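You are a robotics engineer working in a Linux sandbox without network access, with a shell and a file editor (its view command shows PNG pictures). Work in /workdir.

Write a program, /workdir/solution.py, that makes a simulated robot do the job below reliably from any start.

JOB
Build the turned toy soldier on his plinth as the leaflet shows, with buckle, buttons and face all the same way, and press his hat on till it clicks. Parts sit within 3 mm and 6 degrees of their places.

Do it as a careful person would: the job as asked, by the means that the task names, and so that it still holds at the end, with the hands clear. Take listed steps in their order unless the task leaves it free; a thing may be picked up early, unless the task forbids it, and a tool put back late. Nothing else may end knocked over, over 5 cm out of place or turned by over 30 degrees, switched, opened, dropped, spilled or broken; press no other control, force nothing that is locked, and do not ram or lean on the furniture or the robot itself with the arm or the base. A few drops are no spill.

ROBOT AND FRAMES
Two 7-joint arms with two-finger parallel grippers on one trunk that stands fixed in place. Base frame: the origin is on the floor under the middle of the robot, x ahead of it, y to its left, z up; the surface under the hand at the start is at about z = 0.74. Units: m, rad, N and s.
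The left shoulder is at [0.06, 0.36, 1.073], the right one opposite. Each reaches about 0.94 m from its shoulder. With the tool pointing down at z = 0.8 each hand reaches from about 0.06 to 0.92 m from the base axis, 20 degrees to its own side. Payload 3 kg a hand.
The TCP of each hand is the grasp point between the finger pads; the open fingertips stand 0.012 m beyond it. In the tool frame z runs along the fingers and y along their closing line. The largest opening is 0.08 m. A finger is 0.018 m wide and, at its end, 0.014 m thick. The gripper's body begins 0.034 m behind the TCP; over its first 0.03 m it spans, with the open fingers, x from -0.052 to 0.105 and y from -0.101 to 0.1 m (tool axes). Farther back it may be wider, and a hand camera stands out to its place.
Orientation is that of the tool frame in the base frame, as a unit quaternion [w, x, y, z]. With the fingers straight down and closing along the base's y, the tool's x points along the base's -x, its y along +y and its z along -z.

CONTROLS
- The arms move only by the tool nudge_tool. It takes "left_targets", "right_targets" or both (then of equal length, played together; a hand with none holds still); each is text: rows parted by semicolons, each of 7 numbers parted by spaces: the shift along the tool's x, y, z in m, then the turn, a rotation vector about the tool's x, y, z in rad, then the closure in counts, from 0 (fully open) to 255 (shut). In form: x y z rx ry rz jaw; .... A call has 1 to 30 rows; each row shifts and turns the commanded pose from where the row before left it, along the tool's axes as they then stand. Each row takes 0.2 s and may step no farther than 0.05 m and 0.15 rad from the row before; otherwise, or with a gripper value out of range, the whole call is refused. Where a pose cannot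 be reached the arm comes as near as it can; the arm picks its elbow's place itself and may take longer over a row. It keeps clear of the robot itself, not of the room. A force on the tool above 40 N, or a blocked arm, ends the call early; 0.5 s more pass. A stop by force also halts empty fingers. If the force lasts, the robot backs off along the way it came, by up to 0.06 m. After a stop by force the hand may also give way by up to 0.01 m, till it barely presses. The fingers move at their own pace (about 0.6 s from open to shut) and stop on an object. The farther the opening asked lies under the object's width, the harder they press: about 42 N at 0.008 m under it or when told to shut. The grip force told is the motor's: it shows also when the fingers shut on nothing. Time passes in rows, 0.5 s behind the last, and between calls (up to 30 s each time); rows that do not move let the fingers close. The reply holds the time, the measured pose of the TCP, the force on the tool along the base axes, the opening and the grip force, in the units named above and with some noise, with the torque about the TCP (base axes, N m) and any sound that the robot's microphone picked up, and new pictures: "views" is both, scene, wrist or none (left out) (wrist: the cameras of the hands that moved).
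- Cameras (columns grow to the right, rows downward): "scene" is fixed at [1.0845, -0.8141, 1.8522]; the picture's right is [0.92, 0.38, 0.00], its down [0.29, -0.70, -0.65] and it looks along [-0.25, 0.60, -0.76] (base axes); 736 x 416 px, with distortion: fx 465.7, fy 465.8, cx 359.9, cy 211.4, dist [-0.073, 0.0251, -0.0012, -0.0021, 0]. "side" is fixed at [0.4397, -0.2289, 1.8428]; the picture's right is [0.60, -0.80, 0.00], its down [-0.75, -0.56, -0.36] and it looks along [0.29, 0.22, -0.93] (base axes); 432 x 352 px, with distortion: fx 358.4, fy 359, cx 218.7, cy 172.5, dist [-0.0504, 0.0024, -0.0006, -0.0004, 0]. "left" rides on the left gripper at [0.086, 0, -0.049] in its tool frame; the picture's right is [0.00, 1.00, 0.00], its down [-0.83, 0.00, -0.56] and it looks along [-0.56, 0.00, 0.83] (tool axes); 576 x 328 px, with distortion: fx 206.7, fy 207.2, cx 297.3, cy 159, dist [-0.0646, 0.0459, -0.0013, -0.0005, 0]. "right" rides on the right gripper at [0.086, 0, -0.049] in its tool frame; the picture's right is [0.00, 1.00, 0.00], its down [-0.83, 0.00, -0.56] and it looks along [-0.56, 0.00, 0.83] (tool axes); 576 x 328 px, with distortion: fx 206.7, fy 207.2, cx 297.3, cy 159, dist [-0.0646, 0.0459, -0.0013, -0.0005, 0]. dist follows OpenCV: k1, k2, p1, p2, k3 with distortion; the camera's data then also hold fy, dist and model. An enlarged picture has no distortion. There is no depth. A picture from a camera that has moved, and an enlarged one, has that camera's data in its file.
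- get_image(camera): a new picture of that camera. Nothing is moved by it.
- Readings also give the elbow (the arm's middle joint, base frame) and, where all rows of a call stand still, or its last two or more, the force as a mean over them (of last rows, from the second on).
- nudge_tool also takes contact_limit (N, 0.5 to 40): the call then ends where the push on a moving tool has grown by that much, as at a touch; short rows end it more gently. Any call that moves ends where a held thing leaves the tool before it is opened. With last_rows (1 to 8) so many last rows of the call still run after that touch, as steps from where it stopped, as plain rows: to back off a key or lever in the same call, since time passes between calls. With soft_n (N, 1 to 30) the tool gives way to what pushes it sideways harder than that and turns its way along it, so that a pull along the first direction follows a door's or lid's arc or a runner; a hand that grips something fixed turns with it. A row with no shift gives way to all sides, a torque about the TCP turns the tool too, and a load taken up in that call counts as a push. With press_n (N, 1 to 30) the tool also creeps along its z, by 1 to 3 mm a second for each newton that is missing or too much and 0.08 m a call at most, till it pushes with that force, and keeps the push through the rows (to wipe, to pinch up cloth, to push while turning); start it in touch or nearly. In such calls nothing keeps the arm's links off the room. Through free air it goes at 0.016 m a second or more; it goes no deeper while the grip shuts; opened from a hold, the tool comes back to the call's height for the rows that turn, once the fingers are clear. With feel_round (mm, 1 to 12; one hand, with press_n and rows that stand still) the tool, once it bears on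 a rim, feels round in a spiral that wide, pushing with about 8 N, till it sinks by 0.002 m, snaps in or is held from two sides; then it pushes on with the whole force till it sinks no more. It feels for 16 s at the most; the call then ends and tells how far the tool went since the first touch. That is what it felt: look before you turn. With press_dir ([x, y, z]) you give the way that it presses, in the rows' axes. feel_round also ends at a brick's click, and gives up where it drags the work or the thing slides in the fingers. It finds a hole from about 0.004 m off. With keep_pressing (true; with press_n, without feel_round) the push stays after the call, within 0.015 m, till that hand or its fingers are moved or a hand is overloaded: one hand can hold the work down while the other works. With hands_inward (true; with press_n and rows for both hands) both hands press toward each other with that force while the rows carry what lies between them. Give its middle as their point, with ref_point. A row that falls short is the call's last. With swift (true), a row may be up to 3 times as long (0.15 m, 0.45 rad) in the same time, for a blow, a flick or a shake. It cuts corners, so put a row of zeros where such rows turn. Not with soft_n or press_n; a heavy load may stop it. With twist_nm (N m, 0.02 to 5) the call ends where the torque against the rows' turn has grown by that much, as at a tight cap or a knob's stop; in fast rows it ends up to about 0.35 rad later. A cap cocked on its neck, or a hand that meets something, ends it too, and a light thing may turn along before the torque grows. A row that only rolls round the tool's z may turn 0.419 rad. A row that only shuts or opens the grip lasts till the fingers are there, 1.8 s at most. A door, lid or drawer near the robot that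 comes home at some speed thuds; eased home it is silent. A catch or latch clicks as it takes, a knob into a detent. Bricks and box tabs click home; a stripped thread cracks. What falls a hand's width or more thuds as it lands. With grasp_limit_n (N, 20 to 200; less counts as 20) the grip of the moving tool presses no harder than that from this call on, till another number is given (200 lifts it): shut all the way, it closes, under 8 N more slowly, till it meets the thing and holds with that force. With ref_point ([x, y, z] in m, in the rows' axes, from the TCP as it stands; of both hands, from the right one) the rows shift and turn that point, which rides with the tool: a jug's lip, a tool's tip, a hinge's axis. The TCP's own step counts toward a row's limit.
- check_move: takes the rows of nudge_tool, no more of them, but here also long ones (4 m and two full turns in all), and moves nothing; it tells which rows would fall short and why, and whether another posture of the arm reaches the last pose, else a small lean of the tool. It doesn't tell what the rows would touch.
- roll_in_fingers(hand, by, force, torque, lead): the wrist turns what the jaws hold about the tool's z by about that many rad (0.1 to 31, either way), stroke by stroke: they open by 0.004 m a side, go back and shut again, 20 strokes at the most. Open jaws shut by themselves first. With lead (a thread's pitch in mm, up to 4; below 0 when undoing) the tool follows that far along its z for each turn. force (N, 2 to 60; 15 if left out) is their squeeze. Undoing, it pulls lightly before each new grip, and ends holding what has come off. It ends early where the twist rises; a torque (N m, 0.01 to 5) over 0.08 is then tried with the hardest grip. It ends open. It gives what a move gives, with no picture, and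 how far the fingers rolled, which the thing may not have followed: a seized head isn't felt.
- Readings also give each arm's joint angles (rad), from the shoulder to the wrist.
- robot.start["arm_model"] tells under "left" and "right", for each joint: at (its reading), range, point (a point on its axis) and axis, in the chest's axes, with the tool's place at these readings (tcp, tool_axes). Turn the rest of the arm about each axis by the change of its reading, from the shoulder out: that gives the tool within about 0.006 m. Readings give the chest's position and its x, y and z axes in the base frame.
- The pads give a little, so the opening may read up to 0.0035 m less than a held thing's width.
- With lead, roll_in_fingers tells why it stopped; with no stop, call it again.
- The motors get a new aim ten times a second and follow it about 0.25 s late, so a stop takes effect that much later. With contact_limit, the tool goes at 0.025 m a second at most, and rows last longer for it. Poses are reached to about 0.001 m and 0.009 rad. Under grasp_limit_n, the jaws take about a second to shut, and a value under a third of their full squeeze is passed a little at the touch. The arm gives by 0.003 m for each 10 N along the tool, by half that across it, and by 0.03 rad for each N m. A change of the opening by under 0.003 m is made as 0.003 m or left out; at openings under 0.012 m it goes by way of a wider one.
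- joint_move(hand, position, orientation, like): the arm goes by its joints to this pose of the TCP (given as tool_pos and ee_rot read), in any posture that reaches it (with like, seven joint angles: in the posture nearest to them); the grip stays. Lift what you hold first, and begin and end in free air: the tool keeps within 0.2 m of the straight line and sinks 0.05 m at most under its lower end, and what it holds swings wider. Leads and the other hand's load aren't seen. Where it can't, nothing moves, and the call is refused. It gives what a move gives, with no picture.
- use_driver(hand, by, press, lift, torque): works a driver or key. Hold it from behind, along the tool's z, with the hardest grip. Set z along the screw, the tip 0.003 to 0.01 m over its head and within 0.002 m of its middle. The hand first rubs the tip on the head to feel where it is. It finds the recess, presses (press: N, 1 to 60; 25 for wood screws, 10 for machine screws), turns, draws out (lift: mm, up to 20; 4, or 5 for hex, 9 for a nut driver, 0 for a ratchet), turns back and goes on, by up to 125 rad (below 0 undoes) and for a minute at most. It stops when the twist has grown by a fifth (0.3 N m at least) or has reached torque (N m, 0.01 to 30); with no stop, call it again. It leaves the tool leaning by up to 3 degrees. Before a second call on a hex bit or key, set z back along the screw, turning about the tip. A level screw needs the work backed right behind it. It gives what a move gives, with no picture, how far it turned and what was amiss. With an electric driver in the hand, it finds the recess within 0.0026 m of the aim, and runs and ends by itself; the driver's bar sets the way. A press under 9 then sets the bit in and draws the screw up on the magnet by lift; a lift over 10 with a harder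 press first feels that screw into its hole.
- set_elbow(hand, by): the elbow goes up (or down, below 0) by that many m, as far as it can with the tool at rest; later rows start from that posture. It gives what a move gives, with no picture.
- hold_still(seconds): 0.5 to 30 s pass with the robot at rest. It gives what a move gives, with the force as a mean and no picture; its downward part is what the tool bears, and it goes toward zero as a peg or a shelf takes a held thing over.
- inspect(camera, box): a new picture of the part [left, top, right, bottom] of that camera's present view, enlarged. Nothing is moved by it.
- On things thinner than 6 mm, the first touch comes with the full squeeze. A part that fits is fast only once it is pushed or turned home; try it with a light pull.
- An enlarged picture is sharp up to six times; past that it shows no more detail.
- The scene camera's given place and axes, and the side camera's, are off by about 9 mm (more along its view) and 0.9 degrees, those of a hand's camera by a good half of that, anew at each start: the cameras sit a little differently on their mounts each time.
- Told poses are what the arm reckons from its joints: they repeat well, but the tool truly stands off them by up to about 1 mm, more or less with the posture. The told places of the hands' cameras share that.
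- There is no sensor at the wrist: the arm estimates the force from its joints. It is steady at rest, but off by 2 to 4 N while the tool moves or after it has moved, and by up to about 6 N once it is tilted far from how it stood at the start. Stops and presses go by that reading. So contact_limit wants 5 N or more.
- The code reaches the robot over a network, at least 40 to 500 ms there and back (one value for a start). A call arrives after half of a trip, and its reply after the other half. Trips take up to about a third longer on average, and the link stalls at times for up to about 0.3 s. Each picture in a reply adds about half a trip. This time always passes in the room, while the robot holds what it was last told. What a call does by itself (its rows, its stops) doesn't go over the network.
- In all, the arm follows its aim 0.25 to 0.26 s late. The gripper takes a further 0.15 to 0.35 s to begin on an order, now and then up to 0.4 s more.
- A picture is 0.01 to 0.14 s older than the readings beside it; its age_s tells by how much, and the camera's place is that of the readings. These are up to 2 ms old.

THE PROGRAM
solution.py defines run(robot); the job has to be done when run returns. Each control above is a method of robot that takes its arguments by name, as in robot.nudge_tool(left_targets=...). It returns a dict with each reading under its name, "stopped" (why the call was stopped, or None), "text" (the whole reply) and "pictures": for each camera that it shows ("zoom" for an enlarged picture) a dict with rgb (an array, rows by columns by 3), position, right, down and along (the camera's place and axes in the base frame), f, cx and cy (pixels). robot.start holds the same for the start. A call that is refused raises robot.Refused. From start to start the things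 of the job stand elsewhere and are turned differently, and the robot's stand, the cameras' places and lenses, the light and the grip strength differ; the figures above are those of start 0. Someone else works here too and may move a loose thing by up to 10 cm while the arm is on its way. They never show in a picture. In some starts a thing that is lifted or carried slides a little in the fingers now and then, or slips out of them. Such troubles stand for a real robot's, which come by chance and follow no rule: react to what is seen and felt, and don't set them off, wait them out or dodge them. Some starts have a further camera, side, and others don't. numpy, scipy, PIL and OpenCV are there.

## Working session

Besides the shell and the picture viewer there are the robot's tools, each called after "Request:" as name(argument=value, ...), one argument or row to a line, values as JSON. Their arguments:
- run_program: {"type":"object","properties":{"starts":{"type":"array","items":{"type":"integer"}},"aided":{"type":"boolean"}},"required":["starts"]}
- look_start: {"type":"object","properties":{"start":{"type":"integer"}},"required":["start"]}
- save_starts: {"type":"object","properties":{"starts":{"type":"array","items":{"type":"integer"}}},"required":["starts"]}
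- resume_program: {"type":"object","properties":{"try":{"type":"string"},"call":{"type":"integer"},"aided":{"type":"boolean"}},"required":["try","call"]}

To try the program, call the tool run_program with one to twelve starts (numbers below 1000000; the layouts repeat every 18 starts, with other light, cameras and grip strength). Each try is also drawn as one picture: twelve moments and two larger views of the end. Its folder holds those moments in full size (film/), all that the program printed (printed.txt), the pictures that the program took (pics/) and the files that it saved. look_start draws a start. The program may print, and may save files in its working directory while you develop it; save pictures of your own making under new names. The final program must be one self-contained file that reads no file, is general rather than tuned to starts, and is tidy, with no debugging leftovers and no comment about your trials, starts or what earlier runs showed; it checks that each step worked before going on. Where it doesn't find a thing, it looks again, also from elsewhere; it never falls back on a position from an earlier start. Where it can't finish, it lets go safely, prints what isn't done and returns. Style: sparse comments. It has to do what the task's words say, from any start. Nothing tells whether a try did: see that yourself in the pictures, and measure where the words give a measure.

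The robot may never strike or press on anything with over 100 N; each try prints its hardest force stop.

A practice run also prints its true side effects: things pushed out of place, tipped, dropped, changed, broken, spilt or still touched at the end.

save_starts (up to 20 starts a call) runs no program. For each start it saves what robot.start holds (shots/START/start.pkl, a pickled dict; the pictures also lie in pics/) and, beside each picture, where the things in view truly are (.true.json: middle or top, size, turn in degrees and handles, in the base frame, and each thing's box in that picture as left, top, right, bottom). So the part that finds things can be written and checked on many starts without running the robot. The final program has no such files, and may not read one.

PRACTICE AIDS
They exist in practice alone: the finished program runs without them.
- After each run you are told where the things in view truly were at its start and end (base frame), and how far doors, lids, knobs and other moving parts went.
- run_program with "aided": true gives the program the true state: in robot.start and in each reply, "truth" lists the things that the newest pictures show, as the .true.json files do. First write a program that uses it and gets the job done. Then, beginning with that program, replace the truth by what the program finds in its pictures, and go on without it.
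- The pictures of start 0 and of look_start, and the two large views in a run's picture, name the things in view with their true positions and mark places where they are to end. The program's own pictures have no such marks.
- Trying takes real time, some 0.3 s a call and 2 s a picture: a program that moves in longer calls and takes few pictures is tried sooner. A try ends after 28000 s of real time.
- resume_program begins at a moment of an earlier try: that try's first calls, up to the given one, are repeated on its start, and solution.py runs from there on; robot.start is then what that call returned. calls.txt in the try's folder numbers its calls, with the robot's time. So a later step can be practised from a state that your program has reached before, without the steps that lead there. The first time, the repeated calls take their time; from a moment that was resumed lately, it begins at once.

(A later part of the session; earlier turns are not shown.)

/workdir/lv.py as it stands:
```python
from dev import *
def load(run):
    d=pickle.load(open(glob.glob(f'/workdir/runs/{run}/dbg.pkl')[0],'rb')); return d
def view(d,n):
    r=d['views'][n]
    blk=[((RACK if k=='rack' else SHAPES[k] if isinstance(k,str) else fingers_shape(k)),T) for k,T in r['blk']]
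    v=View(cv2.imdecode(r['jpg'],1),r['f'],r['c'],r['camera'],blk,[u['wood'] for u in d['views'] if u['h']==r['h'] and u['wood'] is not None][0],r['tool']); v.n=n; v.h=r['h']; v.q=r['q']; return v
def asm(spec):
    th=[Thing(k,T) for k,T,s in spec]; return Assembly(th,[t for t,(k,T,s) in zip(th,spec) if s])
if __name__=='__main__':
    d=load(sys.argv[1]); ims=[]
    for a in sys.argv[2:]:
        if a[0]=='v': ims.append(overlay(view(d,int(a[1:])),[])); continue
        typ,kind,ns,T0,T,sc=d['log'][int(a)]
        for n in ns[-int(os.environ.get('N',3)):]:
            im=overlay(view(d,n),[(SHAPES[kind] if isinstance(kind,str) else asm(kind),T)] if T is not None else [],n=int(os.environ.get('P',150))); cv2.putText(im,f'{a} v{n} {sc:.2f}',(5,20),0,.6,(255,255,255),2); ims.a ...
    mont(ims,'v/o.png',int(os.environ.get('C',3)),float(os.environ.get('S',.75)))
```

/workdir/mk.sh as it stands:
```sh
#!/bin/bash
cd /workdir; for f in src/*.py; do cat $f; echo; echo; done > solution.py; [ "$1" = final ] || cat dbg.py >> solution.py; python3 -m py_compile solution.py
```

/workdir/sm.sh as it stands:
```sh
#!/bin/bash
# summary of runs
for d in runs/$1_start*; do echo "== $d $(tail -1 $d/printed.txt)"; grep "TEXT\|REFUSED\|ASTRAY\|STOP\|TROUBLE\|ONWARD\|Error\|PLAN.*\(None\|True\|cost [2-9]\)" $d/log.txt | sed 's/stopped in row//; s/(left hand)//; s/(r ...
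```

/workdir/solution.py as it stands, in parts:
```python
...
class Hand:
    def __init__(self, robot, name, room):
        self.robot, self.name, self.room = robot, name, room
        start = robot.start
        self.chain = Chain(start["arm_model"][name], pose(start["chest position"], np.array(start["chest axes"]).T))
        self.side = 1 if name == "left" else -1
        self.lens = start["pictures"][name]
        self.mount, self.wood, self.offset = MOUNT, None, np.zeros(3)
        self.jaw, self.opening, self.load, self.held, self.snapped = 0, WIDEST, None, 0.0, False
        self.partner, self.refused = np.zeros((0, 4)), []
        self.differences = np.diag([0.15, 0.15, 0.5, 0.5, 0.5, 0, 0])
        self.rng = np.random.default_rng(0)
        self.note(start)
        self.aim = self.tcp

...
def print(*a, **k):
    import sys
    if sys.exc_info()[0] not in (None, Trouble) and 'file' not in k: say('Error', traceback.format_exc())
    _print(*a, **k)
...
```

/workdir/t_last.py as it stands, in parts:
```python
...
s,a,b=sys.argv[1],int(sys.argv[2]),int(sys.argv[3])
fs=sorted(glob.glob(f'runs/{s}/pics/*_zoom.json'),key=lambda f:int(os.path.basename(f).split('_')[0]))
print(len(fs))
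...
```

```bash
cd /workdir && ./sm.sh 051; for s in 163 148 152 159; do echo "== $s"; grep -E "FOOL|  front |FACE|seat error (belt|chest|head)" runs/051_start$s/log.txt | awk '{$1=""; print}' | tr -s ' ' | tr '\n' '|'; echo; done; grep -B22 -A14 "TROUBLE" runs/051_start148/log.txt | cut -c1-160
```

```text
== runs/051_start148 done 14 clock 1487 real 2448 cpu 297 views 246
 270.3 STOP left 9 touch| 872.6 PLAN right arm None| 872.6 PLAN left arm None| 872.6 PLAN right arm cost 4.43 rough True w 21 open 28 | 894.3 STOP right 6 touch| 943.3 ONWARD (np.float64(0.596589653495004), array([761.9, 85.5, 852. ]))| 989.8 PLAN right arm None| 989.8 PLAN left arm None| 989.8 PLAN right arm cost 4.43 rough True w 72 open 80 |1152.8 ONWARD None|1152.8 TROUBLE the head has slid in the fingers|1155.0 ONWARD (np.float64(0.07021561746801389), array([ 649. , -118.3, 750. ]))|1162.7 STOP right 9 touch|1389.3 TEXT heard: snap|1446.4 ONWARD (np.float64(0.23719155753998955), array([727.9, 97.4, 962.5]))|
== runs/051_start152 done 14 clock 1455 real 2404 cpu 271 views 237
 107.3 ONWARD (np.float64(0.14782615908366512), array([661.2, 33.9, 762.3]))| 158.5 PLAN left boot None| 158.5 PLAN left boot cost 3.68 rough True w 26 open 34 | 363.3 ONWARD (np.float64(0.0735593728907599), array([634.3, 41.9, 788.4]))| 898.1 PLAN right arm None| 898.1 PLAN right arm cost 3.29 rough True w 21 open 28 | 945.7 PLAN right arm cost 2.75 rough False w 21 open 28 |1363.3 STOP right 13 touch|1363.3 TEXT heard: snap|
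== runs/051_start159 done 14 clock 1494 real 2529 cpu 291 views 253
 953.5 PLAN right arm cost 2.13 rough False w 21 open 28 | 973.8 TROUBLE the arm has moved|1017.9 PLAN right arm cost 2.35 rough False w 21 open 28 |1234.6 REFUSED it found no way there; nothing moved left [0.49, 0.66, -0.0, 1.38, 0.38, 0.93, 0.61] |1366.9 ONWARD (np.float64(0.05725063390111529), array([716. , 32.4, 941.5]))|1393.3 TEXT heard: snap|
== runs/051_start163 done 14 clock 1469 real 2414 cpu 261 views 219
 359.5 STOP left 9 touch| 462.9 PLAN left belt None| 462.9 PLAN right belt None| 462.9 PLAN left belt cost 1.90 rough True w 49 open 59 | 601.1 PLAN left chest None| 601.1 PLAN right chest None| 601.1 PLAN left chest cost 0.18 rough True w 52 open 62 | 819.4 PLAN right arm None| 819.4 PLAN right arm cost 3.30 rough True w 21 open 44 | 869.7 PLAN right arm None| 869.7 PLAN right arm cost 5.37 rough True w 72 open 80 |1041.2 ONWARD (np.float64(0.39795501010133544), array([738.1, 12. , 845.7]))|1114.5 ONWARD (np.float64(0.1257323509488833), array([741.7, -24.5, 900.4]))|1379.5 TEXT heard: snap|
== 163
 front belt 3 True [217, 103]| FOOL belt| front belt 3 True [199, 104]| seat error belt 0.3 1.6 0.2| front belt 1 True [59, 11]| seat error belt 0.3 0.1 0.4| front chest 3 True [274, 117]| FOOL chest| front chest 3 True [313, 131]| seat error chest 0.7 0.5 0.3| front chest 1 True [162, 58]| seat error chest 0.1 -0.5 0.2| front head 3 True [143, -25]| FOOL head| seat error head 0.5 1.6 0.3| front head 1 False [16, -5]| seat error head 4.3 0.2 177.1| front head 2 False [4, -63]| seat error head 4.3 0.3 178.4| seat error head 4.3 0.3 178.4| front head 3 True [105, -47]| seat error head 0.4 0.9 0.2| front head 1 True [67, 0]| seat error head 0.0 -0.3 0.6| front belt 1 True [37, 0]| front chest 1 True [91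, 0]| front head 1 True [68, 0]| FACE 0.0|
== 148
 front belt 3 True [200, 72]| FOOL belt| seat error belt 0.1 1.9 0.1| front belt 1 True [22, -1]| seat error belt 1.1 0.3 179.7| front belt 2 True [46, 1]| seat error belt 1.5 -0.3 179.6| seat error belt 1.5 -0.3 179.6| front belt 3 True [151, 23]| seat error belt 0.1 2.2 0.3| front belt 1 True [60, 13]| seat error belt 0.1 0.2 0.2| front chest 3 True [321, 147]| FOOL chest| seat error chest 0.1 0.7 0.3| front chest 1 True [59, -38]| seat error chest 0.6 0.2 179.1| front chest 2 True [138, 28]| seat error chest 0.7 -0.3 179.9| seat error chest 0.7 -0.3 179.9| front chest 3 True [362, 156]| seat error chest 0.4 1.6 0.2| front chest 1 True [159, 60]| seat error chest 0.2 0.3 0.6| front head 3 True [106, -48]| FOOL head| front head 3 True [128, -52]| seat error head 0.6 2.3 0.4| front head 1 True [78, 0]| seat error head 0.2 0.4 0.5| front belt 1 True [45, 0]| front chest 1 True [90, 0]| front head 1 True [73, 0]| FACE 2.1|
== 152
 front belt 3 True [224, 115]| FOOL belt| seat error belt 0.1 2.4 0.2| front belt 1 False [23, 11]| seat error belt 0.3 0.6 179.3| front belt 2 True [49, 18]| seat error belt 0.6 -0.0 179.8| seat error belt 0.6 -0.0 179.8| front belt 3 True [126, 47]| seat error belt 0.5 3.1 0.4| front belt 1 True [61, 18]| seat error belt 0.3 0.2 0.3| front chest 3 True [211, 70]| FOOL chest| seat error chest 0.2 1.8 0.2| front chest 1 True [65, 8]| seat error chest 0.6 0.2 179.8| front chest 2 True [159, 78]| seat error chest 0.8 -0.6 180.0| seat error chest 0.8 -0.6 180.0| front chest 3 True [383, 182]| seat error chest 0.3 2.5 0.2| front chest 1 True [152, 66]| seat error chest 0.7 -0.4 0.5| front head 3 True [122, -34]| FOOL head| seat error head 0.3 0.6 10.2| front head 1 False [0, -27]| seat error head 2.7 1.0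 178.9| front head 2 False [0, -110]| seat error head 3.6 0.4 179.5| seat error head 3.6 0.4 179.5| front head 3 True [134, -6]| seat error head 0.9 2.2 0.1| front head 1 True [76, 0]| seat error head 0.7 0.9 0.3| front belt 1 True [47, 0]| front chest 1 True [94, 0]| front head 1 True [76, 0]| FACE -0.8|
== 159
 front belt 3 True [207, 85]| FOOL belt| seat error belt 0.9 2.3 0.2| front belt 1 True [24, 1]| seat error belt 0.9 0.5 179.6| front belt 2 True [49, 6]| seat error belt 1.0 0.2 180.0| seat error belt 1.0 0.2 180.0| front belt 3 True [147, 38]| seat error belt 0.3 2.3 0.3| front belt 1 True [63, 17]| seat error belt 0.8 0.4 0.3| front chest 3 True [313, 158]| FOOL chest| seat error chest 0.7 1.8 0.5| front chest 1 True [63, -39]| seat error chest 0.4 0.1 179.5| front chest 2 True [120, -23]| seat error chest 0.5 -0.2 179.0| seat error chest 0.5 -0.2 179.0| front chest 3 True [358, 161]| seat error chest 0.8 2.1 0.1| front chest 1 True [166, 63]| seat error chest 0.3 0.5 0.7| front head 3 True [120, -38]| FOOL head| seat error head 0.2 0.9 0.2| front head 1 False [14, -31]| seat error head 4.1 -0.2 179.6| front head 2 True [31, -27]| seat error head 4.0 -0.4 138.2| seat error head 4.0 -0.4 138.2| front head 3 True [147, 20]| seat error head 0.2 2.1 0.2| front head 1 True [77, 0]| seat error head 0.2 -0.1 0.2| front belt 1 True [47, 0]| front chest 1 True [92, 0]| front head 1 True [75, 0]| FACE -1.9|
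1098.6 study head
1103.2   pin 184 head [178] 0.67 [ 610.2 -363.8  766.4] tilt 0.4 yaw -154.8
1111.9   pin 185 head [178, 179] 0.64 [ 611.7 -364.4  766.8] tilt 0.3 yaw 139.6
1126.5   pin 186 head [178, 179, 180] 0.60 [ 611.8 -364.5  766.7] tilt 0.2 yaw 139.1
1126.5   front head 3 True [106, -48]
1126.5 FOOL head
1126.5 PLAN right head cost 0.47 rough False w 39 open 49 toolz [0.28, 0.21, -0.94] -> [-0.08, 0.34, -0.94] end [729.6  97.  902.8]
1126.5 grasp head
1133.8   open 49 -> 49.0
1133.8   route 2 0.2s False [[608.0, -326.0, 862.0], [598.0, -367.0, 850.0], [596.0, -377.0, 809.0]]
1138.0   measure 187 head [181] 0.84 d [-0.1 -0.6  1.4] r [-0.3  0.4  0. ]
1138.0   measure 188 head [181] 0.84 d [ 0. -0.  0.] r [-0.  0.  0.]
1140.0   glide {'step': 0.005, 'contact_limit': 9} tcp [ 604.1 -371.4  783.1] miss d [-0.  -0.2  0.5] r [-0.1 -0.2  0.1] F [-0.8 -1.   0.3] w 49.0
1143.0   homed [-0.3 -0.3  0.1] F [-1.7 -1.8  0.5]
1144.5   glide {'step': 0.003, 'contact_limit': 7} tcp [ 608.6 -367.9  769.5] miss d [ 0.3 -0.1  0.1] r [-0.1 -0.2  0.1] F [-2.1 -1.3 -0.1] w 49.0
1146.1   glide {'step': 0.0012, 'contact_limit': 7} tcp [ 609.5 -367.6  763.3] miss d [ 0.3 -0.5 -0.4] r [-0.1 -0.2  0.1] F [-1.1 -0.8 -0.2] w 49.0
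1147.1   measure 189 head [181, 182] 0.77 d [0.2 0.1 0.1] r [ 0.1 -0.1  0. ]
1147.1   measure 190 head [182] 0.72 d [0.2 0.2 0.2] r [ 0. -0.  0.]
1148.9   open 0 -> 37.4
1151.7 build_in head
1152.8   held 191 head [183] 0.81 d [ 0.5  0.3 -0.3] r [ 3.1 -0.1 -8.7]
1152.8 ONWARD None
1152.8 TROUBLE the head has slid in the fingers
1152.8 regain
1152.8 free_hands
1155.0   held 192 head [184] 0.81 d [ 0.  0. -0.] r [ 0. -0. -0.]
1155.0 ONWARD (np.float64(0.07021561746801389), array([ 649. , -118.3,  750. ]))
1155.0 set_down
1155.0   route 2 0.1s True [[609.0, -366.0, 793.0], [617.0, -317.0, 825.0], [650.0, -119.0, 802.0]]
1160.0   glide {'step': 0.004, 'contact_limit': 8} tcp [ 650.5 -119.5  783.6] miss d [ 0.  -0.1 -0.1] r [ 0.1 -0.1 -0.2] F [-0.7  0.2 -0.1] w 37.4
1162.7   STOP right stopped in row 9 (right hand): the force on the tool changed by as much as was asked; the 
1162.7   glide {'step': 0.0015, 'contact_limit': 6} tcp [ 650.6 -119.5  773.2] miss d [ 0.1 -0.1  1.5] r [ 0.1 -0.1 -0.2] F [-2.2 -0.5  0.4] w 37.4
1163.4 let_go
1164.4   open 49 -> 49.6
1167.1 survey
1167.1 scan
1186.7 find_plinth
```

```bash
cd /workdir && grep -B12 -A3 "TROUBLE" runs/051_start159/log.txt | cut -c1-170
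```

```text
 953.5   refit head board 2 0.72 d [-0.2 -0.3  0.1] r [ 0.  -0.   0.1]
 953.5 PLAN right arm cost 2.13 rough False w 21 open 28 toolz [0.34, 0.04, -0.94] -> [0.77, -0.63, 0.0] end [689.4  54.9 846.3]
 953.5 grasp arm
 957.3   open 28 -> 28.1
 966.6   measure 161 arm [161] 0.82 d [ 0.3 -0.6  0.6] r [-0.5  0.1 -0.2]
 966.6   measure 162 arm [161] 0.82 d [ 0.  -0.1 -0. ] r [-0.  0. -0.]
 968.6   glide {'step': 0.005, 'contact_limit': 9} tcp [ 877.9 -323.3  788.9] miss d [ 0.4  0.4 -0.1] r [ 0.  -0.1  0.2] F [-1.  -0.1 -0.2] w 28.1
 969.4   homed [ 0.2  0.2 -0.3] F [-1.3 -0.2 -0.3]
 971.0   glide {'step': 0.003, 'contact_limit': 7} tcp [ 881.9 -324.1  776.2] miss d [-0.1 -0.6 -0. ] r [ 0.  -0.1  0.2] F [-0.3 -0.7  0.3] w 28.1
 972.7   glide {'step': 0.0012, 'contact_limit': 7} tcp [ 884.2 -322.5  770.4] miss d [-0.1  0.1  0.2] r [-0.   0.   0.2] F [-1.3 -0.6  1.5] w 28.1
 973.8   measure 163 arm [161, 162] 0.53 d [ 0.  -0.1 -0.1] r [-0.1  0.  -0. ]
 973.8   measure 164 arm [162] 0.23 d [-0.3  0.1 -0. ] r [-0.1  0.   0.1]
 973.8 TROUBLE the arm has moved
 973.8 regain
 973.8 free_hands
 977.1 survey
```

```bash
cd /workdir && S=0.9 C=3 python3 lv.py 051_start159 163 v162; grep -h -B2 "TROUBLE the .* has moved" runs/0[345]*/log.txt | grep -v "^--" | cut -c1-60 | paste - - - | tr -s ' ' | cut -c1-170
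```

```text
 123.6 measure 3 boot [24] 0.06 d [-0.1 0.6 -0. ] r [-0. 	 123.6 measure 4 boot [24] 0.05 d [-0. 0.2 -0.1] r [-0. 	 123.6 TROUBLE the boot has moved
 867.9 measure 113 chest [138, 139] 0.31 d [0.3 0.1 0.5] r	 867.9 measure 114 chest [139] 0.43 d [ 0.2 -0. 0. ] r [	 867.9 TROUBLE the chest has moved
 963.5 measure 119 chest [155] 0.37 d [-0.2 0.3 -0.4] r [	 963.5 measure 120 chest [155] 0.39 d [ 0. -0. -0.] r [ 0.	 963.5 TROUBLE the chest has moved
1056.7 measure 125 chest [171] 0.40 d [-0.1 -0. -0.6] r [	1056.7 measure 126 chest [171] 0.38 d [-0. 0. -0.1] r [	1056.7 TROUBLE the chest has moved
1157.7 measure 133 chest [187, 188] 0.38 d [-0.6 0.3 0.9	1157.7 measure 134 chest [188] 0.71 d [-0.2 -0.4 0.5] r [	1157.7 TROUBLE the chest has moved
1250.8 measure 139 chest [204] 0.35 d [0.3 0.5 0.2] r [-1.	1250.8 measure 140 chest [204] 0.34 d [0. 0.1 0.1] r [-0.	1250.8 TROUBLE the chest has moved
1346.4 measure 145 chest [220] 0.38 d [-0.1 0.4 -0.5] r [	1346.4 measure 146 chest [220] 0.38 d [-0. 0. -0.] r [0. 	1346.4 TROUBLE the chest has moved
1438.2 measure 151 chest [236] 0.41 d [-1.3 1. 0.3] r [	1438.2 measure 152 chest [236] 0.40 d [-0.1 0. 0. ] r [	1438.2 TROUBLE the chest has moved
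1005.1 measure 125 arm [129, 130] 0.52 d [-0.1 0. 0. ] 	1005.1 measure 126 arm [130] 0.38 d [-0. 0. -0.] r [-0. -	1005.1 TROUBLE the arm has moved
 97.5 measure 3 boot [24] 0.01 d [ 0.3 -0. 0.1] r [ 0. 	 97.5 measure 4 boot [24] 0.01 d [ 0. -0. 0.] r [ 0. 0.	 97.5 TROUBLE the boot has moved
 97.0 measure 3 boot [24] 0.02 d [-0.1 0. -0. ] r [-0. 	 97.0 measure 4 boot [24] 0.02 d [-0. -0. 0.] r [ 0. -0.	 97.0 TROUBLE the boot has moved
1015.5 measure 158 brim [156, 157] 0.43 d [ 0.1 -0.3 -0.5]	1015.5 measure 159 brim [157] 0.37 d [ 0. 0.1 -0.1] r [ 	1015.5 TROUBLE the brim has moved
 302.9 measure 29 leg [46] 0.15 d [ 0.2 -0.4 0. ] r [-0. 	 302.9 measure 30 leg [46] 0.15 d [ 0.1 -0.1 -0. ] r [ 0. 	 302.9 TROUBLE the leg has moved
 826.4 measure 112 arm [120, 121] 0.49 d [-0.1 -0. 0.1] 	 826.4 measure 113 arm [121] 0.33 d [ 0.2 -1.1 0.3] r [ 0	 826.4 TROUBLE the arm has moved
 973.8 measure 163 arm [161, 162] 0.53 d [ 0. -0.1 -0.1] 	 973.8 measure 164 arm [162] 0.23 d [-0.3 0.1 -0. ] r [-0	 973.8 TROUBLE the arm has moved
```

View /workdir/v/o.png

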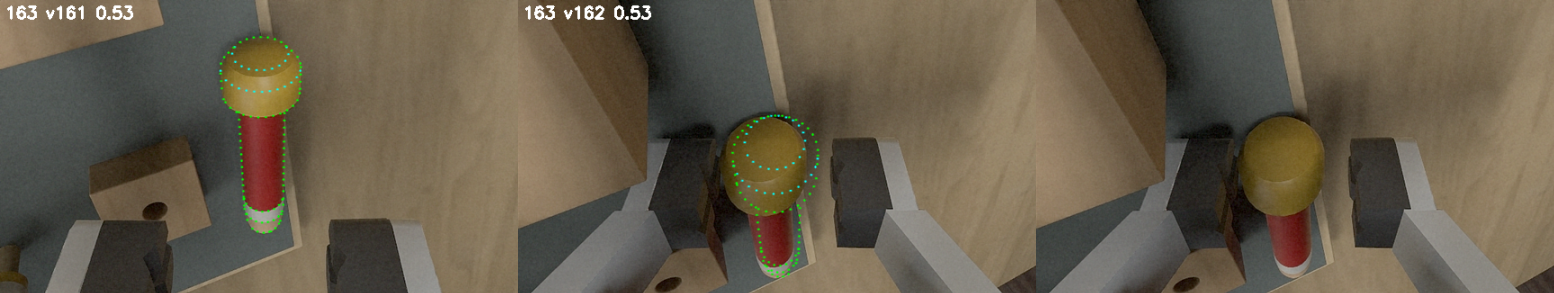

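```bash
cd /workdir && ./mk.sh final && python3 -c "import solution" && awk 'length>130' solution.py | wc -l; grep -n -i -E "FOOL|_wrap|pickle|open\(|imwrite|truth" solution.py; diff bak/final049.py solution.py
```

```text
0
2a3
> import copy
212a214,222
>     @cached_property
>     def features(self):
>         """The same shape with only those edges that show how it is turned about its axis."""
>         shape, ends = copy.copy(self), self.edges[:, :6].reshape(-1, 2, 3)
>         place = np.round(np.c_[np.hypot(ends[..., 0], ends[..., 1]), ends[..., 2]], 7)
>         _, group, members = np.unique(place, axis=0, return_inverse=True, return_counts=True)
>         shape.edges = self.edges[members[group] < 24]
>         return shape
> 
433,434c443,444
< def outline(view, shape, T, count=400):
<     """Points on the edges that the view should show: place, direction and weight."""
---
> def outline(view, shape, T, count=None):
>     """Points on the edges that the view should show, so many or one for each millimetre: place, direction and weight."""
441a452
>     count = count or int(total[-1] / MM) + 1
481,482c492,493
< def edge_match(shapes, T, views, shifts, tolerance, count=90):
<     """How well the outline agrees with the pictures' edges after each of the shifts."""
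---
> def edges_found(shapes, T, views, shifts, tolerance, count=None):
>     """How much of the outline lies on the pictures' edges after each of the shifts, and how much there is of it."""
492c503,507
<     return found / wanted
---
>     return found, wanted
> 
> 
> def edge_match(shapes, T, views, shifts, tolerance, count=90):
>     return np.divide(*edges_found(shapes, T, views, shifts, tolerance, count))
902c917,929
< def best_spin(kind, T, views, tolerance):
---
> def evidence(kind, T, views):
>     """By how many millimetres the outline of the part's features that the views show exceeds what they lack."""
>     found, wanted = edges_found([SHAPES[kind].features] * len(views), T, views, np.zeros((1, 3)), 0.6 * MM)
>     return 2 * found[0] - wanted
> 
> 
> def front_shows(thing, views):
>     """Whether buckle, buttons or face are seen where the thing's pose has them."""
>     front, back = (evidence(thing.kind, thing.T @ pose(R=rot_z(a)), views) for a in (0, np.pi))
>     return front > max(back, 0) + 20
> 
> 
> def best_spin(kind, T, views, close=True):
906,907c933,934
<     turns = [T @ pose(R=rot_z(a * DEG)) for a in np.arange(0, 360 / KINDS[kind].fold, 10)]
<     return max(turns, key=lambda t: likeness(SHAPES[kind], t, views, tolerance)[0])
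---
>     turns = [T @ pose(R=rot_z(a * DEG)) for a in np.arange(0, 360 / KINDS[kind].fold, 3 if close else 10)]
>     return max(turns, key=lambda t: evidence(kind, t, views) if close else likeness(SHAPES[kind], t, views, 1.2 * MM)[0])
944c971
<             T = best_spin(kind, T, views, 1.2 * MM)
---
>             T = best_spin(kind, T, views, close=False)
959c986
<         T = best_spin(thing.kind, T, views, 0.6 * MM)
---
>         T = best_spin(thing.kind, T, views)
1667,1670c1694,1697
<     """How far a built part has turned about its own axis, and the share of its outline that was found."""
<     guesses = [Thing(thing.kind, thing.T @ pose(R=rot_z(spin * DEG))) for spin in range(-20, 21, 4)]
<     T, share = max((measure(g, views, [0.001] * 3 + [0.01, 0.01, 0.06], first=1.5) for g in guesses), key=lambda fit: fit[1])
<     return heading((inv(thing.T) @ T)[:3, 0]), share
---
>     """How far a part with a front has turned about its own axis, and whether the views show that front."""
>     guess = Thing(thing.kind, best_spin(thing.kind, thing.T, views))
>     guess.T = measure(guess, views, [0.001] * 3 + [0.01, 0.01, 0.06], first=1.5)[0]
>     return heading((inv(thing.T) @ guess.T)[:3, 0]), front_shows(guess, views)
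1844c1871
<         for front in (False, False, True)[:3 if KINDS[thing.kind].fold == 1 else 2]:
---
>         for front in (False, False, True, False, True)[:5 if KINDS[thing.kind].fold == 1 else 2]:
1853a1881,1882
>             if front and front_shows(thing, views):
>                 break
2058a2088,2090
>             if KINDS[step.kind].fold == 1:
>                 spin, shown = measure_spin(thing, seen)
>                 thing.T = thing.T @ pose(R=rot_z(spin if shown else np.pi))
2061c2093,2094
<             if located and pressed and share > 0.4 and aside < 0.0025 and abs(high) < 0.0018 and turn < 4 * DEG:
---
>             straight = turn < (20 if step.kind == "head" else 4) * DEG  # the face is set right once the hat is on
>             if located and pressed and straight and share > 0.4 and aside < 0.0025 and abs(high) < 0.0018:
2081a2115
>         head.T = self.seat(STEPS[-4])
2087,2089c2121,2123
<             spin, share = measure_spin(part, [view.behind(t for t in self.stack() if t is not part)])
<             if share < 0.4:
<                 raise Trouble(f"the {part.kind} does not show well")
---
>             spin, shown = measure_spin(part, [view.behind(t for t in self.stack() if t is not part)])
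>             if not shown:
>                 raise Trouble(f"the {part.kind} does not show its front")
2109c2143
<         while self.looks < 4 and not self.facing:
---
>         while self.looks < 6 and not self.facing:
2112c2146
<             self.facing = abs(error) < (2 + 0.5 * self.looks) * DEG
---
>             self.facing = abs(error) < min(2 + 0.5 * self.looks, 4) * DEG
2114c2148
<                 self.turn_hat(hand, -error)
---
>                 self.turn_hat(hand, np.clip(-error, -30 * DEG, 30 * DEG))
```

Request:
run_program(
  starts=[168,169,170,171,172,173,174,175,176,177],
)

```text
start 168: the program ran to its end; ended at 1763 s after 955 calls; force stops 0; side effects: none; picture: runs/052_start168/film.png
truly, at the start (base frame, m): dowelled plinth middle [0.73, -0.081, 0.787], turned 126.0 degrees; boot middle [0.577, 0.147, 0.751], turned 94.0 degrees; trouser leg middle [0.774, 0.28, 0.766], turned 35.0 degrees; boot middle [0.645, 0.356, 0.753], turned -74.0 degrees; trouser leg middle [0.859, 0.244, 0.766], turned 1.0 degrees; coat skirt middle [0.652, 0.083, 0.768], turned -60.0 degrees; belt middle [0.743, 0.359, 0.744], turned 114.0 degrees; buttoned chest middle [0.862, 0.057, 0.77], turned -111.0 degrees; shoulder yoke middle [0.869, 0.341, 0.758], turned 94.0 degrees; arm middle [0.785, -0.256, 0.758], turned -150.0 degrees; arm middle [0.873, -0.246, 0.758], turned -178.0 degrees; painted head middle [0.686, -0.314, 0.774], turned -88.0 degrees; hat brim middle [0.683, -0.437, 0.759], turned -86.0 degrees; plume middle [0.709, -0.511, 0.759], turned -72.0 degrees; tall hat middle [0.755, -0.395, 0.766], turned 136.0 degrees; soldier body board middle [0.74, 0.203, 0.744], turned -90.0 degrees
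truly, at the end (base frame, m): dowelled plinth middle [0.73, -0.083, 0.787], turned 127.0 degrees; boot middle [0.738, -0.094, 0.775], turned 178.0 degrees; trouser leg middle [0.722, -0.072, 0.805], turned -149.0 degrees; boot middle [0.722, -0.072, 0.775], turned 125.0 degrees; trouser leg middle [0.738, -0.094, 0.805], turned -46.0 degrees; coat skirt middle [0.73, -0.083, 0.841], turned -55.0 degrees; belt middle [0.731, -0.083, 0.844], turned -55.0 degrees; buttoned chest middle [0.73, -0.083, 0.874], turned -54.0 degrees; shoulder yoke middle [0.731, -0.084, 0.902], turned 128.0 degrees; arm middle [0.753, -0.113, 0.876], turned 171.0 degrees; arm middle [0.709, -0.054, 0.876], turned 17.0 degrees; painted head middle [0.73, -0.084, 0.925], turned -53.0 degrees; hat brim middle [0.731, -0.085, 0.936], turned -45.0 degrees; plume middle [0.731, -0.084, 0.98], turned -1.0 degrees; tall hat middle [0.73, -0.084, 0.956], turned 158.0 degrees
Looking again: the leg does not sit in the fingers as it should
Looking again: the part has slipped out of the fingers
Looking again: the part has slipped out of the fingers
Looking again: the part has slipped out of the fingers

start 169: the program ran to its end; ended at 1146 s after 784 calls; force stops 0; side effects: none; picture: runs/052_start169/film.png
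truly, at the start (base frame, m): dowelled plinth middle [0.672, -0.037, 0.787], turned -156.0 degrees; boot middle [0.575, 0.382, 0.753], turned 3.0 degrees; trouser leg middle [0.644, 0.297, 0.766], turned -121.0 degrees; boot middle [0.757, 0.414, 0.751], turned 167.0 degrees; trouser leg middle [0.752, 0.309, 0.766], turned -108.0 degrees; coat skirt middle [0.607, 0.217, 0.767], turned -168.0 degrees; belt middle [0.682, 0.396, 0.752], turned -82.0 degrees; buttoned chest middle [0.85, 0.11, 0.771], turned -140.0 degrees; shoulder yoke middle [0.863, 0.301, 0.76], turned -178.0 degrees; arm middle [0.908, -0.303, 0.748], turned 140.0 degrees; arm middle [0.828, -0.185, 0.757], turned -71.0 degrees; painted head middle [0.609, -0.226, 0.774], turned -123.0 degrees; hat brim middle [0.665, -0.393, 0.759], turned -90.0 degrees; plume middle [0.801, -0.461, 0.759], turned 161.0 degrees; tall hat middle [0.778, -0.362, 0.766], turned 97.0 degrees; soldier body board middle [0.747, 0.26, 0.744], turned -94.0 degrees
truly, at the end (base frame, m): dowelled plinth middle [0.672, -0.037, 0.787], turned -156.0 degrees; boot middle [0.659, -0.043, 0.775], turned -108.0 degrees; trouser leg middle [0.66, -0.043, 0.805], turned -140.0 degrees; boot middle [0.684, -0.032, 0.775], turned 44.0 degrees; trouser leg middle [0.684, -0.032, 0.805], turned -64.0 degrees; coat skirt middle [0.672, -0.037, 0.841], turned -155.0 degrees; belt middle [0.672, -0.037, 0.844], turned -155.0 degrees; buttoned chest middle [0.672, -0.037, 0.874], turned -154.0 degrees; shoulder yoke middle [0.673, -0.037, 0.902], turned -155.0 degrees; arm middle [0.706, -0.022, 0.876], turned -168.0 degrees; arm middle [0.64, -0.052, 0.876], turned -172.0 degrees; painted head middle [0.673, -0.038, 0.925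], turned -154.0 degrees; hat brim middle [0.673, -0.038, 0.936], turned -29.0 degrees; plume middle [0.673, -0.037, 0.98], turned -142.0 degrees; tall hat middle [0.673, -0.038, 0.956], turned 159.0 degrees

start 170: the program ran to its end; ended at 2117 s after 1354 calls; force stops 0; side effects: none; picture: runs/052_start170/film.png
truly, at the start (base frame, m): dowelled plinth middle [0.646, 0.037, 0.787], turned 161.0 degrees; boot middle [0.567, 0.331, 0.753], turned 170.0 degrees; trouser leg middle [0.627, 0.475, 0.757], turned 178.0 degrees; boot middle [0.78, 0.455, 0.751], turned -178.0 degrees; trouser leg middle [0.747, 0.453, 0.751], turned -2.0 degrees; coat skirt middle [0.758, 0.189, 0.768], turned 19.0 degrees; belt middle [0.646, 0.313, 0.753], turned 140.0 degrees; buttoned chest middle [0.857, 0.16, 0.772], turned 67.0 degrees; shoulder yoke middle [0.865, 0.413, 0.76], turned -177.0 degrees; arm middle [0.882, -0.217, 0.754], turned 105.0 degrees; arm middle [0.887, -0.35, 0.756], turned -57.0 degrees; painted head middle [0.675, -0.189, 0.774], turned -170.0 degrees; hat brim middle [0.684, -0.38, 0.759], turned -78.0 degrees; plume middle [0.73, -0.268, 0.768], turned -149.0 degrees; tall hat middle [0.654, -0.312, 0.766], turned 7.0 degrees; soldier head board middle [0.74, -0.282, 0.758], turned -78.0 degrees
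truly, at the end (base frame, m): dowelled plinth middle [0.646, 0.031, 0.787], turned 160.0 degrees; boot middle [0.659, 0.026, 0.775], turned -133.0 degrees; trouser leg middle [0.634, 0.035, 0.805], turned 114.0 degrees; boot middle [0.633, 0.036, 0.775], turned 76.0 degrees; trouser leg middle [0.659, 0.026, 0.805], turned 151.0 degrees; coat skirt middle [0.646, 0.031, 0.841], turned -21.0 degrees; belt middle [0.647, 0.031, 0.844], turned -22.0 degrees; buttoned chest middle [0.646, 0.03, 0.874], turned -22.0 degrees; shoulder yoke middle [0.646, 0.031, 0.902], turned 157.0 degrees; arm middle [0.613, 0.045, 0.876], turned -167.0 degrees; arm middle [0.679, 0.016, 0.876], turned -81.0 degrees; painted head middle [0.645, 0.031, 0.925], turned -23.0 degrees; hat brim middle [0.645, 0.031, 0.936], turned -59.0 degrees; plume middle [0.646, 0.03, 0.98], turned -98.0 degrees; tall hat middle [0.645, 0.031, 0.956], turned 53.0 degrees
Looking again: the yoke is not where it was
Looking again: the fingers missed the yoke
Looking again: the yoke has moved
Looking again: no way to take the arm
Looking again: no way to take the arm
Looking again: the part has slipped out of the fingers

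start 171: the program ran to its end; ended at 1359 s after 805 calls; force stops 0; side effects: none; picture: runs/052_start171/film.png
truly, at the start (base frame, m): dowelled plinth middle [0.76, 0.068, 0.787], turned -28.0 degrees; boot middle [0.578, 0.413, 0.753], turned 68.0 degrees; trouser leg middle [0.632, 0.453, 0.766], turned -15.0 degrees; boot middle [0.714, 0.383, 0.762], turned 45.0 degrees; trouser leg middle [0.787, 0.507, 0.757], turned -113.0 degrees; coat skirt middle [0.75, 0.245, 0.768], turned 139.0 degrees; belt middle [0.648, 0.375, 0.753], turned 113.0 degrees; buttoned chest middle [0.863, 0.234, 0.774], turned 139.0 degrees; shoulder yoke middle [0.866, 0.388, 0.76], turned -59.0 degrees; arm middle [0.925, -0.215, 0.748], turned -160.0 degrees; arm middle [0.788, -0.072, 0.748], turned -72.0 degrees; painted head middle [0.633, -0.274, 0.774], turned 122.0 degrees; hat brim middle [0.661, -0.341, 0.759], turned -81.0 degrees; plume middle [0.737, -0.349, 0.768], turned -150.0 degrees; tall hat middle [0.745, -0.249, 0.766], turned 54.0 degrees; soldier head board middle [0.721, -0.245, 0.758], turned -81.0 degrees
truly, at the end (base frame, m): dowelled plinth middle [0.759, 0.069, 0.787], turned -28.0 degrees; boot middle [0.747, 0.075, 0.775], turned -93.0 degrees; trouser leg middle [0.771, 0.063, 0.805], turned -68.0 degrees; boot middle [0.771, 0.063, 0.775], turned 109.0 degrees; trouser leg middle [0.747, 0.075, 0.805], turned -138.0 degrees; coat skirt middle [0.76, 0.069, 0.841], turned 152.0 degrees; belt middle [0.76, 0.069, 0.844], turned -28.0 degrees; buttoned chest middle [0.76, 0.069, 0.874], turned -28.0 degrees; shoulder yoke middle [0.76, 0.07, 0.902], turned -29.0 degrees; arm middle [0.728, 0.087, 0.876],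 turned -139.0 degrees; arm middle [0.792, 0.052, 0.876], turned -32.0 degrees; painted head middle [0.76, 0.07, 0.925], turned -29.0 degrees; hat brim middle [0.76, 0.07, 0.936], turned -53.0 degrees; plume middle [0.76, 0.07, 0.98], turned -75.0 degrees; tall hat middle [0.76, 0.07, 0.956], turned 42.0 degrees

start 172: the program ran to its end; ended at 1601 s after 940 calls; force stops 0; side effects: none; picture: runs/052_start172/film.png
truly, at the start (base frame, m): dowelled plinth middle [0.746, -0.128, 0.787], turned -30.0 degrees; boot middle [0.572, 0.048, 0.753], turned 124.0 degrees; trouser leg middle [0.618, 0.226, 0.766], turned 74.0 degrees; boot middle [0.798, 0.322, 0.753], turned -86.0 degrees; trouser leg middle [0.714, 0.303, 0.757], turned -109.0 degrees; coat skirt middle [0.651, 0.095, 0.768], turned 91.0 degrees; belt middle [0.713, 0.222, 0.753], turned -94.0 degrees; buttoned chest middle [0.881, 0.033, 0.772], turned 56.0 degrees; shoulder yoke middle [0.831, 0.177, 0.76], turned 72.0 degrees; arm middle [0.919, -0.393, 0.753], turned -82.0 degrees; arm middle [0.9, -0.5, 0.749], turned 178.0 degrees; painted head middle [0.58, -0.34, 0.765], turned -172.0 degrees; hat brim middle [0.674, -0.513, 0.759], turned -91.0 degrees; plume middle [0.702, -0.417, 0.768], turned -10.0 degrees; tall hat middle [0.747, -0.574, 0.763], turned 161.0 degrees; soldier body board middle [0.74, 0.153, 0.744], turned -90.0 degrees
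truly, at the end (base frame, m): dowelled plinth middle [0.746, -0.128, 0.787], turned -29.0 degrees; boot middle [0.758, -0.135, 0.775], turned -63.0 degrees; trouser leg middle [0.758, -0.135, 0.805], turned 41.0 degrees; boot middle [0.734, -0.122, 0.775], turned -174.0 degrees; trouser leg middle [0.734, -0.121, 0.805], turned -51.0 degrees; coat skirt middle [0.747, -0.128, 0.841], turned -29.0 degrees; belt middle [0.746, -0.129, 0.844], turned -29.0 degrees; buttoned chest middle [0.747, -0.128, 0.874], turned -30.0 degrees; shoulder yoke middle [0.747, -0.128, 0.902], turned 151.0 degrees; arm middle [0.778, -0.146, 0.876], turned 167.0 degrees; arm middle [0.715, -0.11, 0.876], turned 133.0 degrees; painted head middle [0.747, -0.128, 0.925], turned -28.0 degrees; hat brim middle [0.747, -0.127, 0.936], turned -51.0 degrees; plume middle [0.747, -0.128, 0.98], turned 68.0 degrees; tall hat middle [0.747, -0.128, 0.956], turned -165.0 degrees
Looking again: the part has slipped out of the fingers
Looking again: the part has slipped out of the fingers
Looking again: the part has slipped out of the fingers

start 173: the program ran to its end; ended at 1336 s after 793 calls; force stops 0; side effects: none; picture: runs/052_start173/film.png
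truly, at the start (base frame, m): dowelled plinth middle [0.674, -0.078, 0.787], turned -53.0 degrees; boot middle [0.576, 0.126, 0.751], turned -89.0 degrees; trouser leg middle [0.738, 0.34, 0.751], turned 171.0 degrees; boot middle [0.639, 0.371, 0.753], turned -163.0 degrees; trouser leg middle [0.67, 0.24, 0.766], turned 14.0 degrees; coat skirt middle [0.7, 0.098, 0.768], turned 108.0 degrees; belt middle [0.614, 0.252, 0.753], turned -92.0 degrees; buttoned chest middle [0.844, 0.132, 0.774], turned -105.0 degrees; shoulder yoke middle [0.858, 0.234, 0.76], turned -107.0 degrees; arm middle [0.794, -0.217, 0.754], turned 20.0 degrees; arm middle [0.779, -0.299, 0.757], turned -93.0 degrees; painted head middle [0.584, -0.382, 0.77], turned -98.0 degrees; hat brim middle [0.665, -0.443, 0.759], turned -90.0 degrees; plume middle [0.768, -0.382, 0.768], turned -7.0 degrees; tall hat middle [0.694, -0.515, 0.757], turned -90.0 degrees; soldier body board middle [0.73, 0.193, 0.744], turned -93.0 degrees
truly, at the end (base frame, m): dowelled plinth middle [0.674, -0.078, 0.787], turned -52.0 degrees; boot middle [0.682, -0.089, 0.775], turned -29.0 degrees; trouser leg middle [0.666, -0.068, 0.805], turned 134.0 degrees; boot middle [0.666, -0.068, 0.775], turned 23.0 degrees; trouser leg middle [0.682, -0.089, 0.805], turned -49.0 degrees; coat skirt middle [0.674, -0.079, 0.841], turned 128.0 degrees; belt middle [0.674, -0.078, 0.844], turned -52.0 degrees; buttoned chest middle [0.674, -0.078, 0.874], turned -52.0 degrees; shoulder yoke middle [0.674, -0.078, 0.902], turned -52.0 degrees; arm middle [0.696, -0.107, 0.876], turned -158.0 degrees; arm middle [0.651, -0.049, 0.876], turned 171.0 degrees; painted head middle [0.673, -0.079, 0.925], turned -53.0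 degrees; hat brim middle [0.673, -0.078, 0.936], turned -19.0 degrees; plume middle [0.673, -0.079, 0.98], turned 45.0 degrees; tall hat middle [0.673, -0.079, 0.956], turned -51.0 degrees

start 174: the program ran to its end; ended at 1220 s after 850 calls; force stops 0; side effects: none; picture: runs/052_start174/film.png
truly, at the start (base frame, m): dowelled plinth middle [0.637, 0.05, 0.787], turned 178.0 degrees; boot middle [0.77, 0.279, 0.762], turned 28.0 degrees; trouser leg middle [0.823, 0.504, 0.757], turned 168.0 degrees; boot middle [0.74, 0.424, 0.762], turned 109.0 degrees; trouser leg middle [0.719, 0.338, 0.766], turned -70.0 degrees; coat skirt middle [0.612, 0.316, 0.765], turned -85.0 degrees; belt middle [0.613, 0.504, 0.744], turned -91.0 degrees; buttoned chest middle [0.867, 0.223, 0.774], turned -169.0 degrees; shoulder yoke middle [0.73, 0.519, 0.751], turned -41.0 degrees; arm middle [0.918, -0.326, 0.749], turned -24.0 degrees; arm middle [0.89, -0.239, 0.754], turned 46.0 degrees; painted head middle [0.626, -0.124, 0.774], turned -139.0 degrees; hat brim middle [0.665, -0.293, 0.759], turned -90.0 degrees; plume middle [0.841, -0.328, 0.768], turned -120.0 degrees; tall hat middle [0.771, -0.365, 0.757], turned -157.0 degrees; soldier head board middle [0.74, -0.208, 0.758], turned -90.0 degrees
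truly, at the end (base frame, m): dowelled plinth middle [0.636, 0.05, 0.787], turned 178.0 degrees; boot middle [0.65, 0.049, 0.775], turned -175.0 degrees; trouser leg middle [0.622, 0.051, 0.805], turned 96.0 degrees; boot middle [0.623, 0.051, 0.775], turned 5.0 degrees; trouser leg middle [0.649, 0.05, 0.805], turned -84.0 degrees; coat skirt middle [0.636, 0.05, 0.841], turned -1.0 degrees; belt middle [0.636, 0.05, 0.844], turned -1.0 degrees; buttoned chest middle [0.636, 0.05, 0.874], turned 0.0 degrees; shoulder yoke middle [0.636, 0.05, 0.902], turned 1.0 degrees; arm middle [0.672, 0.05, 0.876], turned -147.0 degrees; arm middle [0.6, 0.049, 0.876], turned 59.0 degrees; painted head middle [0.636, 0.05, 0.925], turned 0.0 degrees; hat brim middle [0.636, 0.05, 0.936], turned -53.0 degrees; plume middle [0.636, 0.05, 0.98], turned -55.0 degrees; tall hat middle [0.636, 0.05, 0.956], turned -167.0 degrees

start 175: the program ran to its end; ended at 1269 s after 871 calls; force stops 0; side effects: none; picture: runs/052_start175/film.png
truly, at the start (base frame, m): dowelled plinth middle [0.743, -0.012, 0.787], turned 180.0 degrees; boot middle [0.654, 0.134, 0.762], turned -139.0 degrees; trouser leg middle [0.714, 0.405, 0.751], turned -179.0 degrees; boot middle [0.767, 0.404, 0.753], turned 12.0 degrees; trouser leg middle [0.647, 0.228, 0.766], turned 149.0 degrees; coat skirt middle [0.576, 0.216, 0.759], turned 86.0 degrees; belt middle [0.629, 0.396, 0.75], turned -121.0 degrees; buttoned chest middle [0.799, 0.194, 0.774], turned -132.0 degrees; shoulder yoke middle [0.865, 0.303, 0.76], turned -16.0 degrees; arm middle [0.917, -0.27, 0.749], turned 76.0 degrees; arm middle [0.867, -0.156, 0.749], turned 87.0 degrees; painted head middle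 [0.568, -0.2, 0.765], turned 83.0 degrees; hat brim middle [0.665, -0.393, 0.759], turned -90.0 degrees; plume middle [0.669, -0.322, 0.768], turned 33.0 degrees; tall hat middle [0.759, -0.416, 0.766], turned 143.0 degrees; soldier body board middle [0.74, 0.253, 0.744], turned -90.0 degrees
truly, at the end (base frame, m): dowelled plinth middle [0.742, -0.013, 0.787], turned -180.0 degrees; boot middle [0.756, -0.013, 0.775], turned -97.0 degrees; trouser leg middle [0.729, -0.013, 0.805], turned 5.0 degrees; boot middle [0.729, -0.013, 0.775], turned -110.0 degrees; trouser leg middle [0.756, -0.013, 0.805], turned 153.0 degrees; coat skirt middle [0.742, -0.013, 0.841], turned 180.0 degrees; belt middle [0.743, -0.013, 0.844], turned 0.0 degrees; buttoned chest middle [0.742, -0.013, 0.874], turned -1.0 degrees; shoulder yoke middle [0.742, -0.013, 0.902], turned -4.0 degrees; arm middle [0.779, -0.015, 0.876], turned 108.0 degrees; arm middle [0.706, -0.01, 0.876], turned 151.0 degrees; painted head middle [0.742, -0.013, 0.925], turned -2.0 degrees; hat brim middle [0.742, -0.013, 0.936], turned -94.0 degrees; plume middle [0.742, -0.013, 0.98], turned 76.0 degrees; tall hat middle [0.742, -0.013, 0.956], turned 159.0 degrees
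Looking again: the part has slipped out of the fingers

start 176: the program ran to its end; ended at 1201 s after 827 calls; force stops 0; side effects: none; picture: runs/052_start176/film.png
truly, at the start (base frame, m): dowelled plinth middle [0.703, 0.0, 0.787], turned -109.0 degrees; boot middle [0.612, 0.113, 0.753], turned 117.0 degrees; trouser leg middle [0.66, 0.363, 0.766], turned -84.0 degrees; boot middle [0.632, 0.286, 0.762], turned 171.0 degrees; trouser leg middle [0.726, 0.392, 0.766], turned -116.0 degrees; coat skirt middle [0.73, 0.131, 0.765], turned 112.0 degrees; belt middle [0.699, 0.264, 0.753], turned 33.0 degrees; buttoned chest middle [0.867, 0.188, 0.774], turned -80.0 degrees; shoulder yoke middle [0.858, 0.291, 0.76], turned 30.0 degrees; arm middle [0.844, -0.193, 0.757], turned 80.0 degrees; arm middle [0.923, -0.423, 0.752], turned 75.0 degrees; painted head middle [0.57, -0.163, 0.765], turned 152.0 degrees; hat brim middle [0.675, -0.393, 0.759], turned -94.0 degrees; plume middle [0.757, -0.368, 0.768], turned -131.0 degrees; tall hat middle [0.7, -0.322, 0.766], turned 168.0 degrees; soldier head board middle [0.756, -0.314, 0.758], turned -94.0 degrees
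truly, at the end (base frame, m): dowelled plinth middle [0.702, 0.0, 0.787], turned -109.0 degrees; boot middle [0.698, -0.013, 0.775], turned 92.0 degrees; trouser leg middle [0.698, -0.013, 0.805], turned -88.0 degrees; boot middle [0.707, 0.012, 0.775], turned -147.0 degrees; trouser leg middle [0.706, 0.012, 0.805], turned -118.0 degrees; coat skirt middle [0.703, 0.0, 0.841], turned 72.0 degrees; belt middle [0.702, 0.0, 0.844], turned -108.0 degrees; buttoned chest middle [0.703, 0.0, 0.874], turned -108.0 degrees; shoulder yoke middle [0.703, 0.0, 0.902], turned 72.0 degrees; arm middle [0.714, 0.034, 0.876], turned 51.0 degrees; arm middle [0.691, -0.035, 0.876], turned -167.0 degrees; painted head middle [0.703, -0.001, 0.925], turned -108.0 degrees; hat brim middle [0.703, -0.001, 0.936], turned -36.0 degrees; plume middle [0.703, -0.001, 0.98], turned -76.0 degrees; tall hat middle [0.703, -0.001, 0.956], turned 165.0 degrees

start 177: the program ran to its end; ended at 1368 s after 899 calls; force stops 0; side effects: none; picture: runs/052_start177/film.png
truly, at the start (base frame, m): dowelled plinth middle [0.719, 0.031, 0.787], turned 142.0 degrees; boot middle [0.712, 0.262, 0.762], turned 133.0 degrees; trouser leg middle [0.662, 0.447, 0.751], turned -173.0 degrees; boot middle [0.645, 0.281, 0.762], turned -61.0 degrees; trouser leg middle [0.792, 0.285, 0.766], turned -143.0 degrees; coat skirt middle [0.753, 0.183, 0.768], turned 74.0 degrees; belt middle [0.74, 0.378, 0.753], turned 94.0 degrees; buttoned chest middle [0.838, 0.184, 0.774], turned 98.0 degrees; shoulder yoke middle [0.616, 0.421, 0.76], turned 87.0 degrees; arm middle [0.885, -0.352, 0.758], turned 173.0 degrees; arm middle [0.8, -0.173, 0.758], turned 97.0 degrees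; painted head middle [0.567, -0.116, 0.765], turned 45.0 degrees; hat brim middle [0.681, -0.362, 0.759], turned -92.0 degrees; plume middle [0.808, -0.363, 0.768], turned 107.0 degrees; tall hat middle [0.754, -0.395, 0.766], turned -175.0 degrees; soldier body board middle [0.747, 0.294, 0.744], turned -89.0 degrees
truly, at the end (base frame, m): dowelled plinth middle [0.72, 0.032, 0.787], turned 142.0 degrees; boot middle [0.731, 0.024, 0.775], turned -137.0 degrees; trouser leg middle [0.71, 0.04, 0.805], turned -80.0 degrees; boot middle [0.709, 0.04, 0.775], turned 59.0 degrees; trouser leg middle [0.731, 0.024, 0.805], turned 152.0 degrees; coat skirt middle [0.72, 0.032, 0.841], turned -37.0 degrees; belt middle [0.72, 0.031, 0.844], turned -37.0 degrees; buttoned chest middle [0.72, 0.032, 0.874], turned -37.0 degrees; shoulder yoke middle [0.72, 0.032, 0.902], turned 144.0 degrees; arm middle [0.691, 0.054, 0.876], turned 163.0 degrees; arm middle [0.75, 0.011, 0.876], turned -155.0 degrees; painted head middle [0.72, 0.032, 0.925], turned -36.0 degrees; hat brim middle [0.72, 0.032, 0.936], turned -100.0 degrees; plume middle [0.72, 0.031, 0.98], turned 136.0 degrees; tall hat middle [0.72, 0.032, 0.956], turned -136.0 degrees
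Looking again: the leg is not where it was
Looking again: the arm has moved
```

```bash
cd /workdir && cp solution.py bak/final052.py && cat > t_ev2.py <<'E'
import sys, json, glob, os, numpy as np, cv2
rows=[]
for s in sys.argv[2:]:
    fs=sorted(glob.glob(f'runs/{s}/pics/*_zoom.json'),key=lambda f:int(os.path.basename(f).split('_')[0]))
    tiles=[i for i,f in enumerate(fs) for j in [json.load(open(f))] if j['position'][2]>1.12 and abs(j['f']-530)<60 and abs(j['right'][1])>0.99]
    groups=[]
    for i in tiles:
        if groups and i-groups[-1][-1]<=2: groups[-1].append(i)
        else: groups.append([i])
    groups=[g for g in groups if len(g)>=6][1:]
    print(s,[(g[0],g[-1]) for g in groups])
    n=int(sys.argv[1])
    for g in groups:
        ims=[]
        for f in fs[g[0]-n+2:g[0]]+fs[g[-1]+1:g[-1]+3]:
            im=cv2.imread(f[:-5]+'.png'); im=cv2.resize(im,(260,int(260*im.shape[0]/im.shape[1])))
            im=(255*(im/255.)**.75).astype(np.uint8)
            c=np.zeros((150,260,3),np.uint8); h=min(150,im.shape[0]); c[:h]=im[:h]
            cv2.putText(c,s[-3:]+' '+os.path.basename(f).split('_')[0],(4,14),0,0.5,(0,255,255),1)
            ims.append(c)
        rows.append(np.hstack(ims))
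cv2.imwrite('v/o.png',np.vstack(rows))
E
python3 t_ev2.py 6 052_start170
```

```text
052_start170 [(167, 178), (192, 203), (207, 218), (232, 243), (246, 257), (311, 322)]
```

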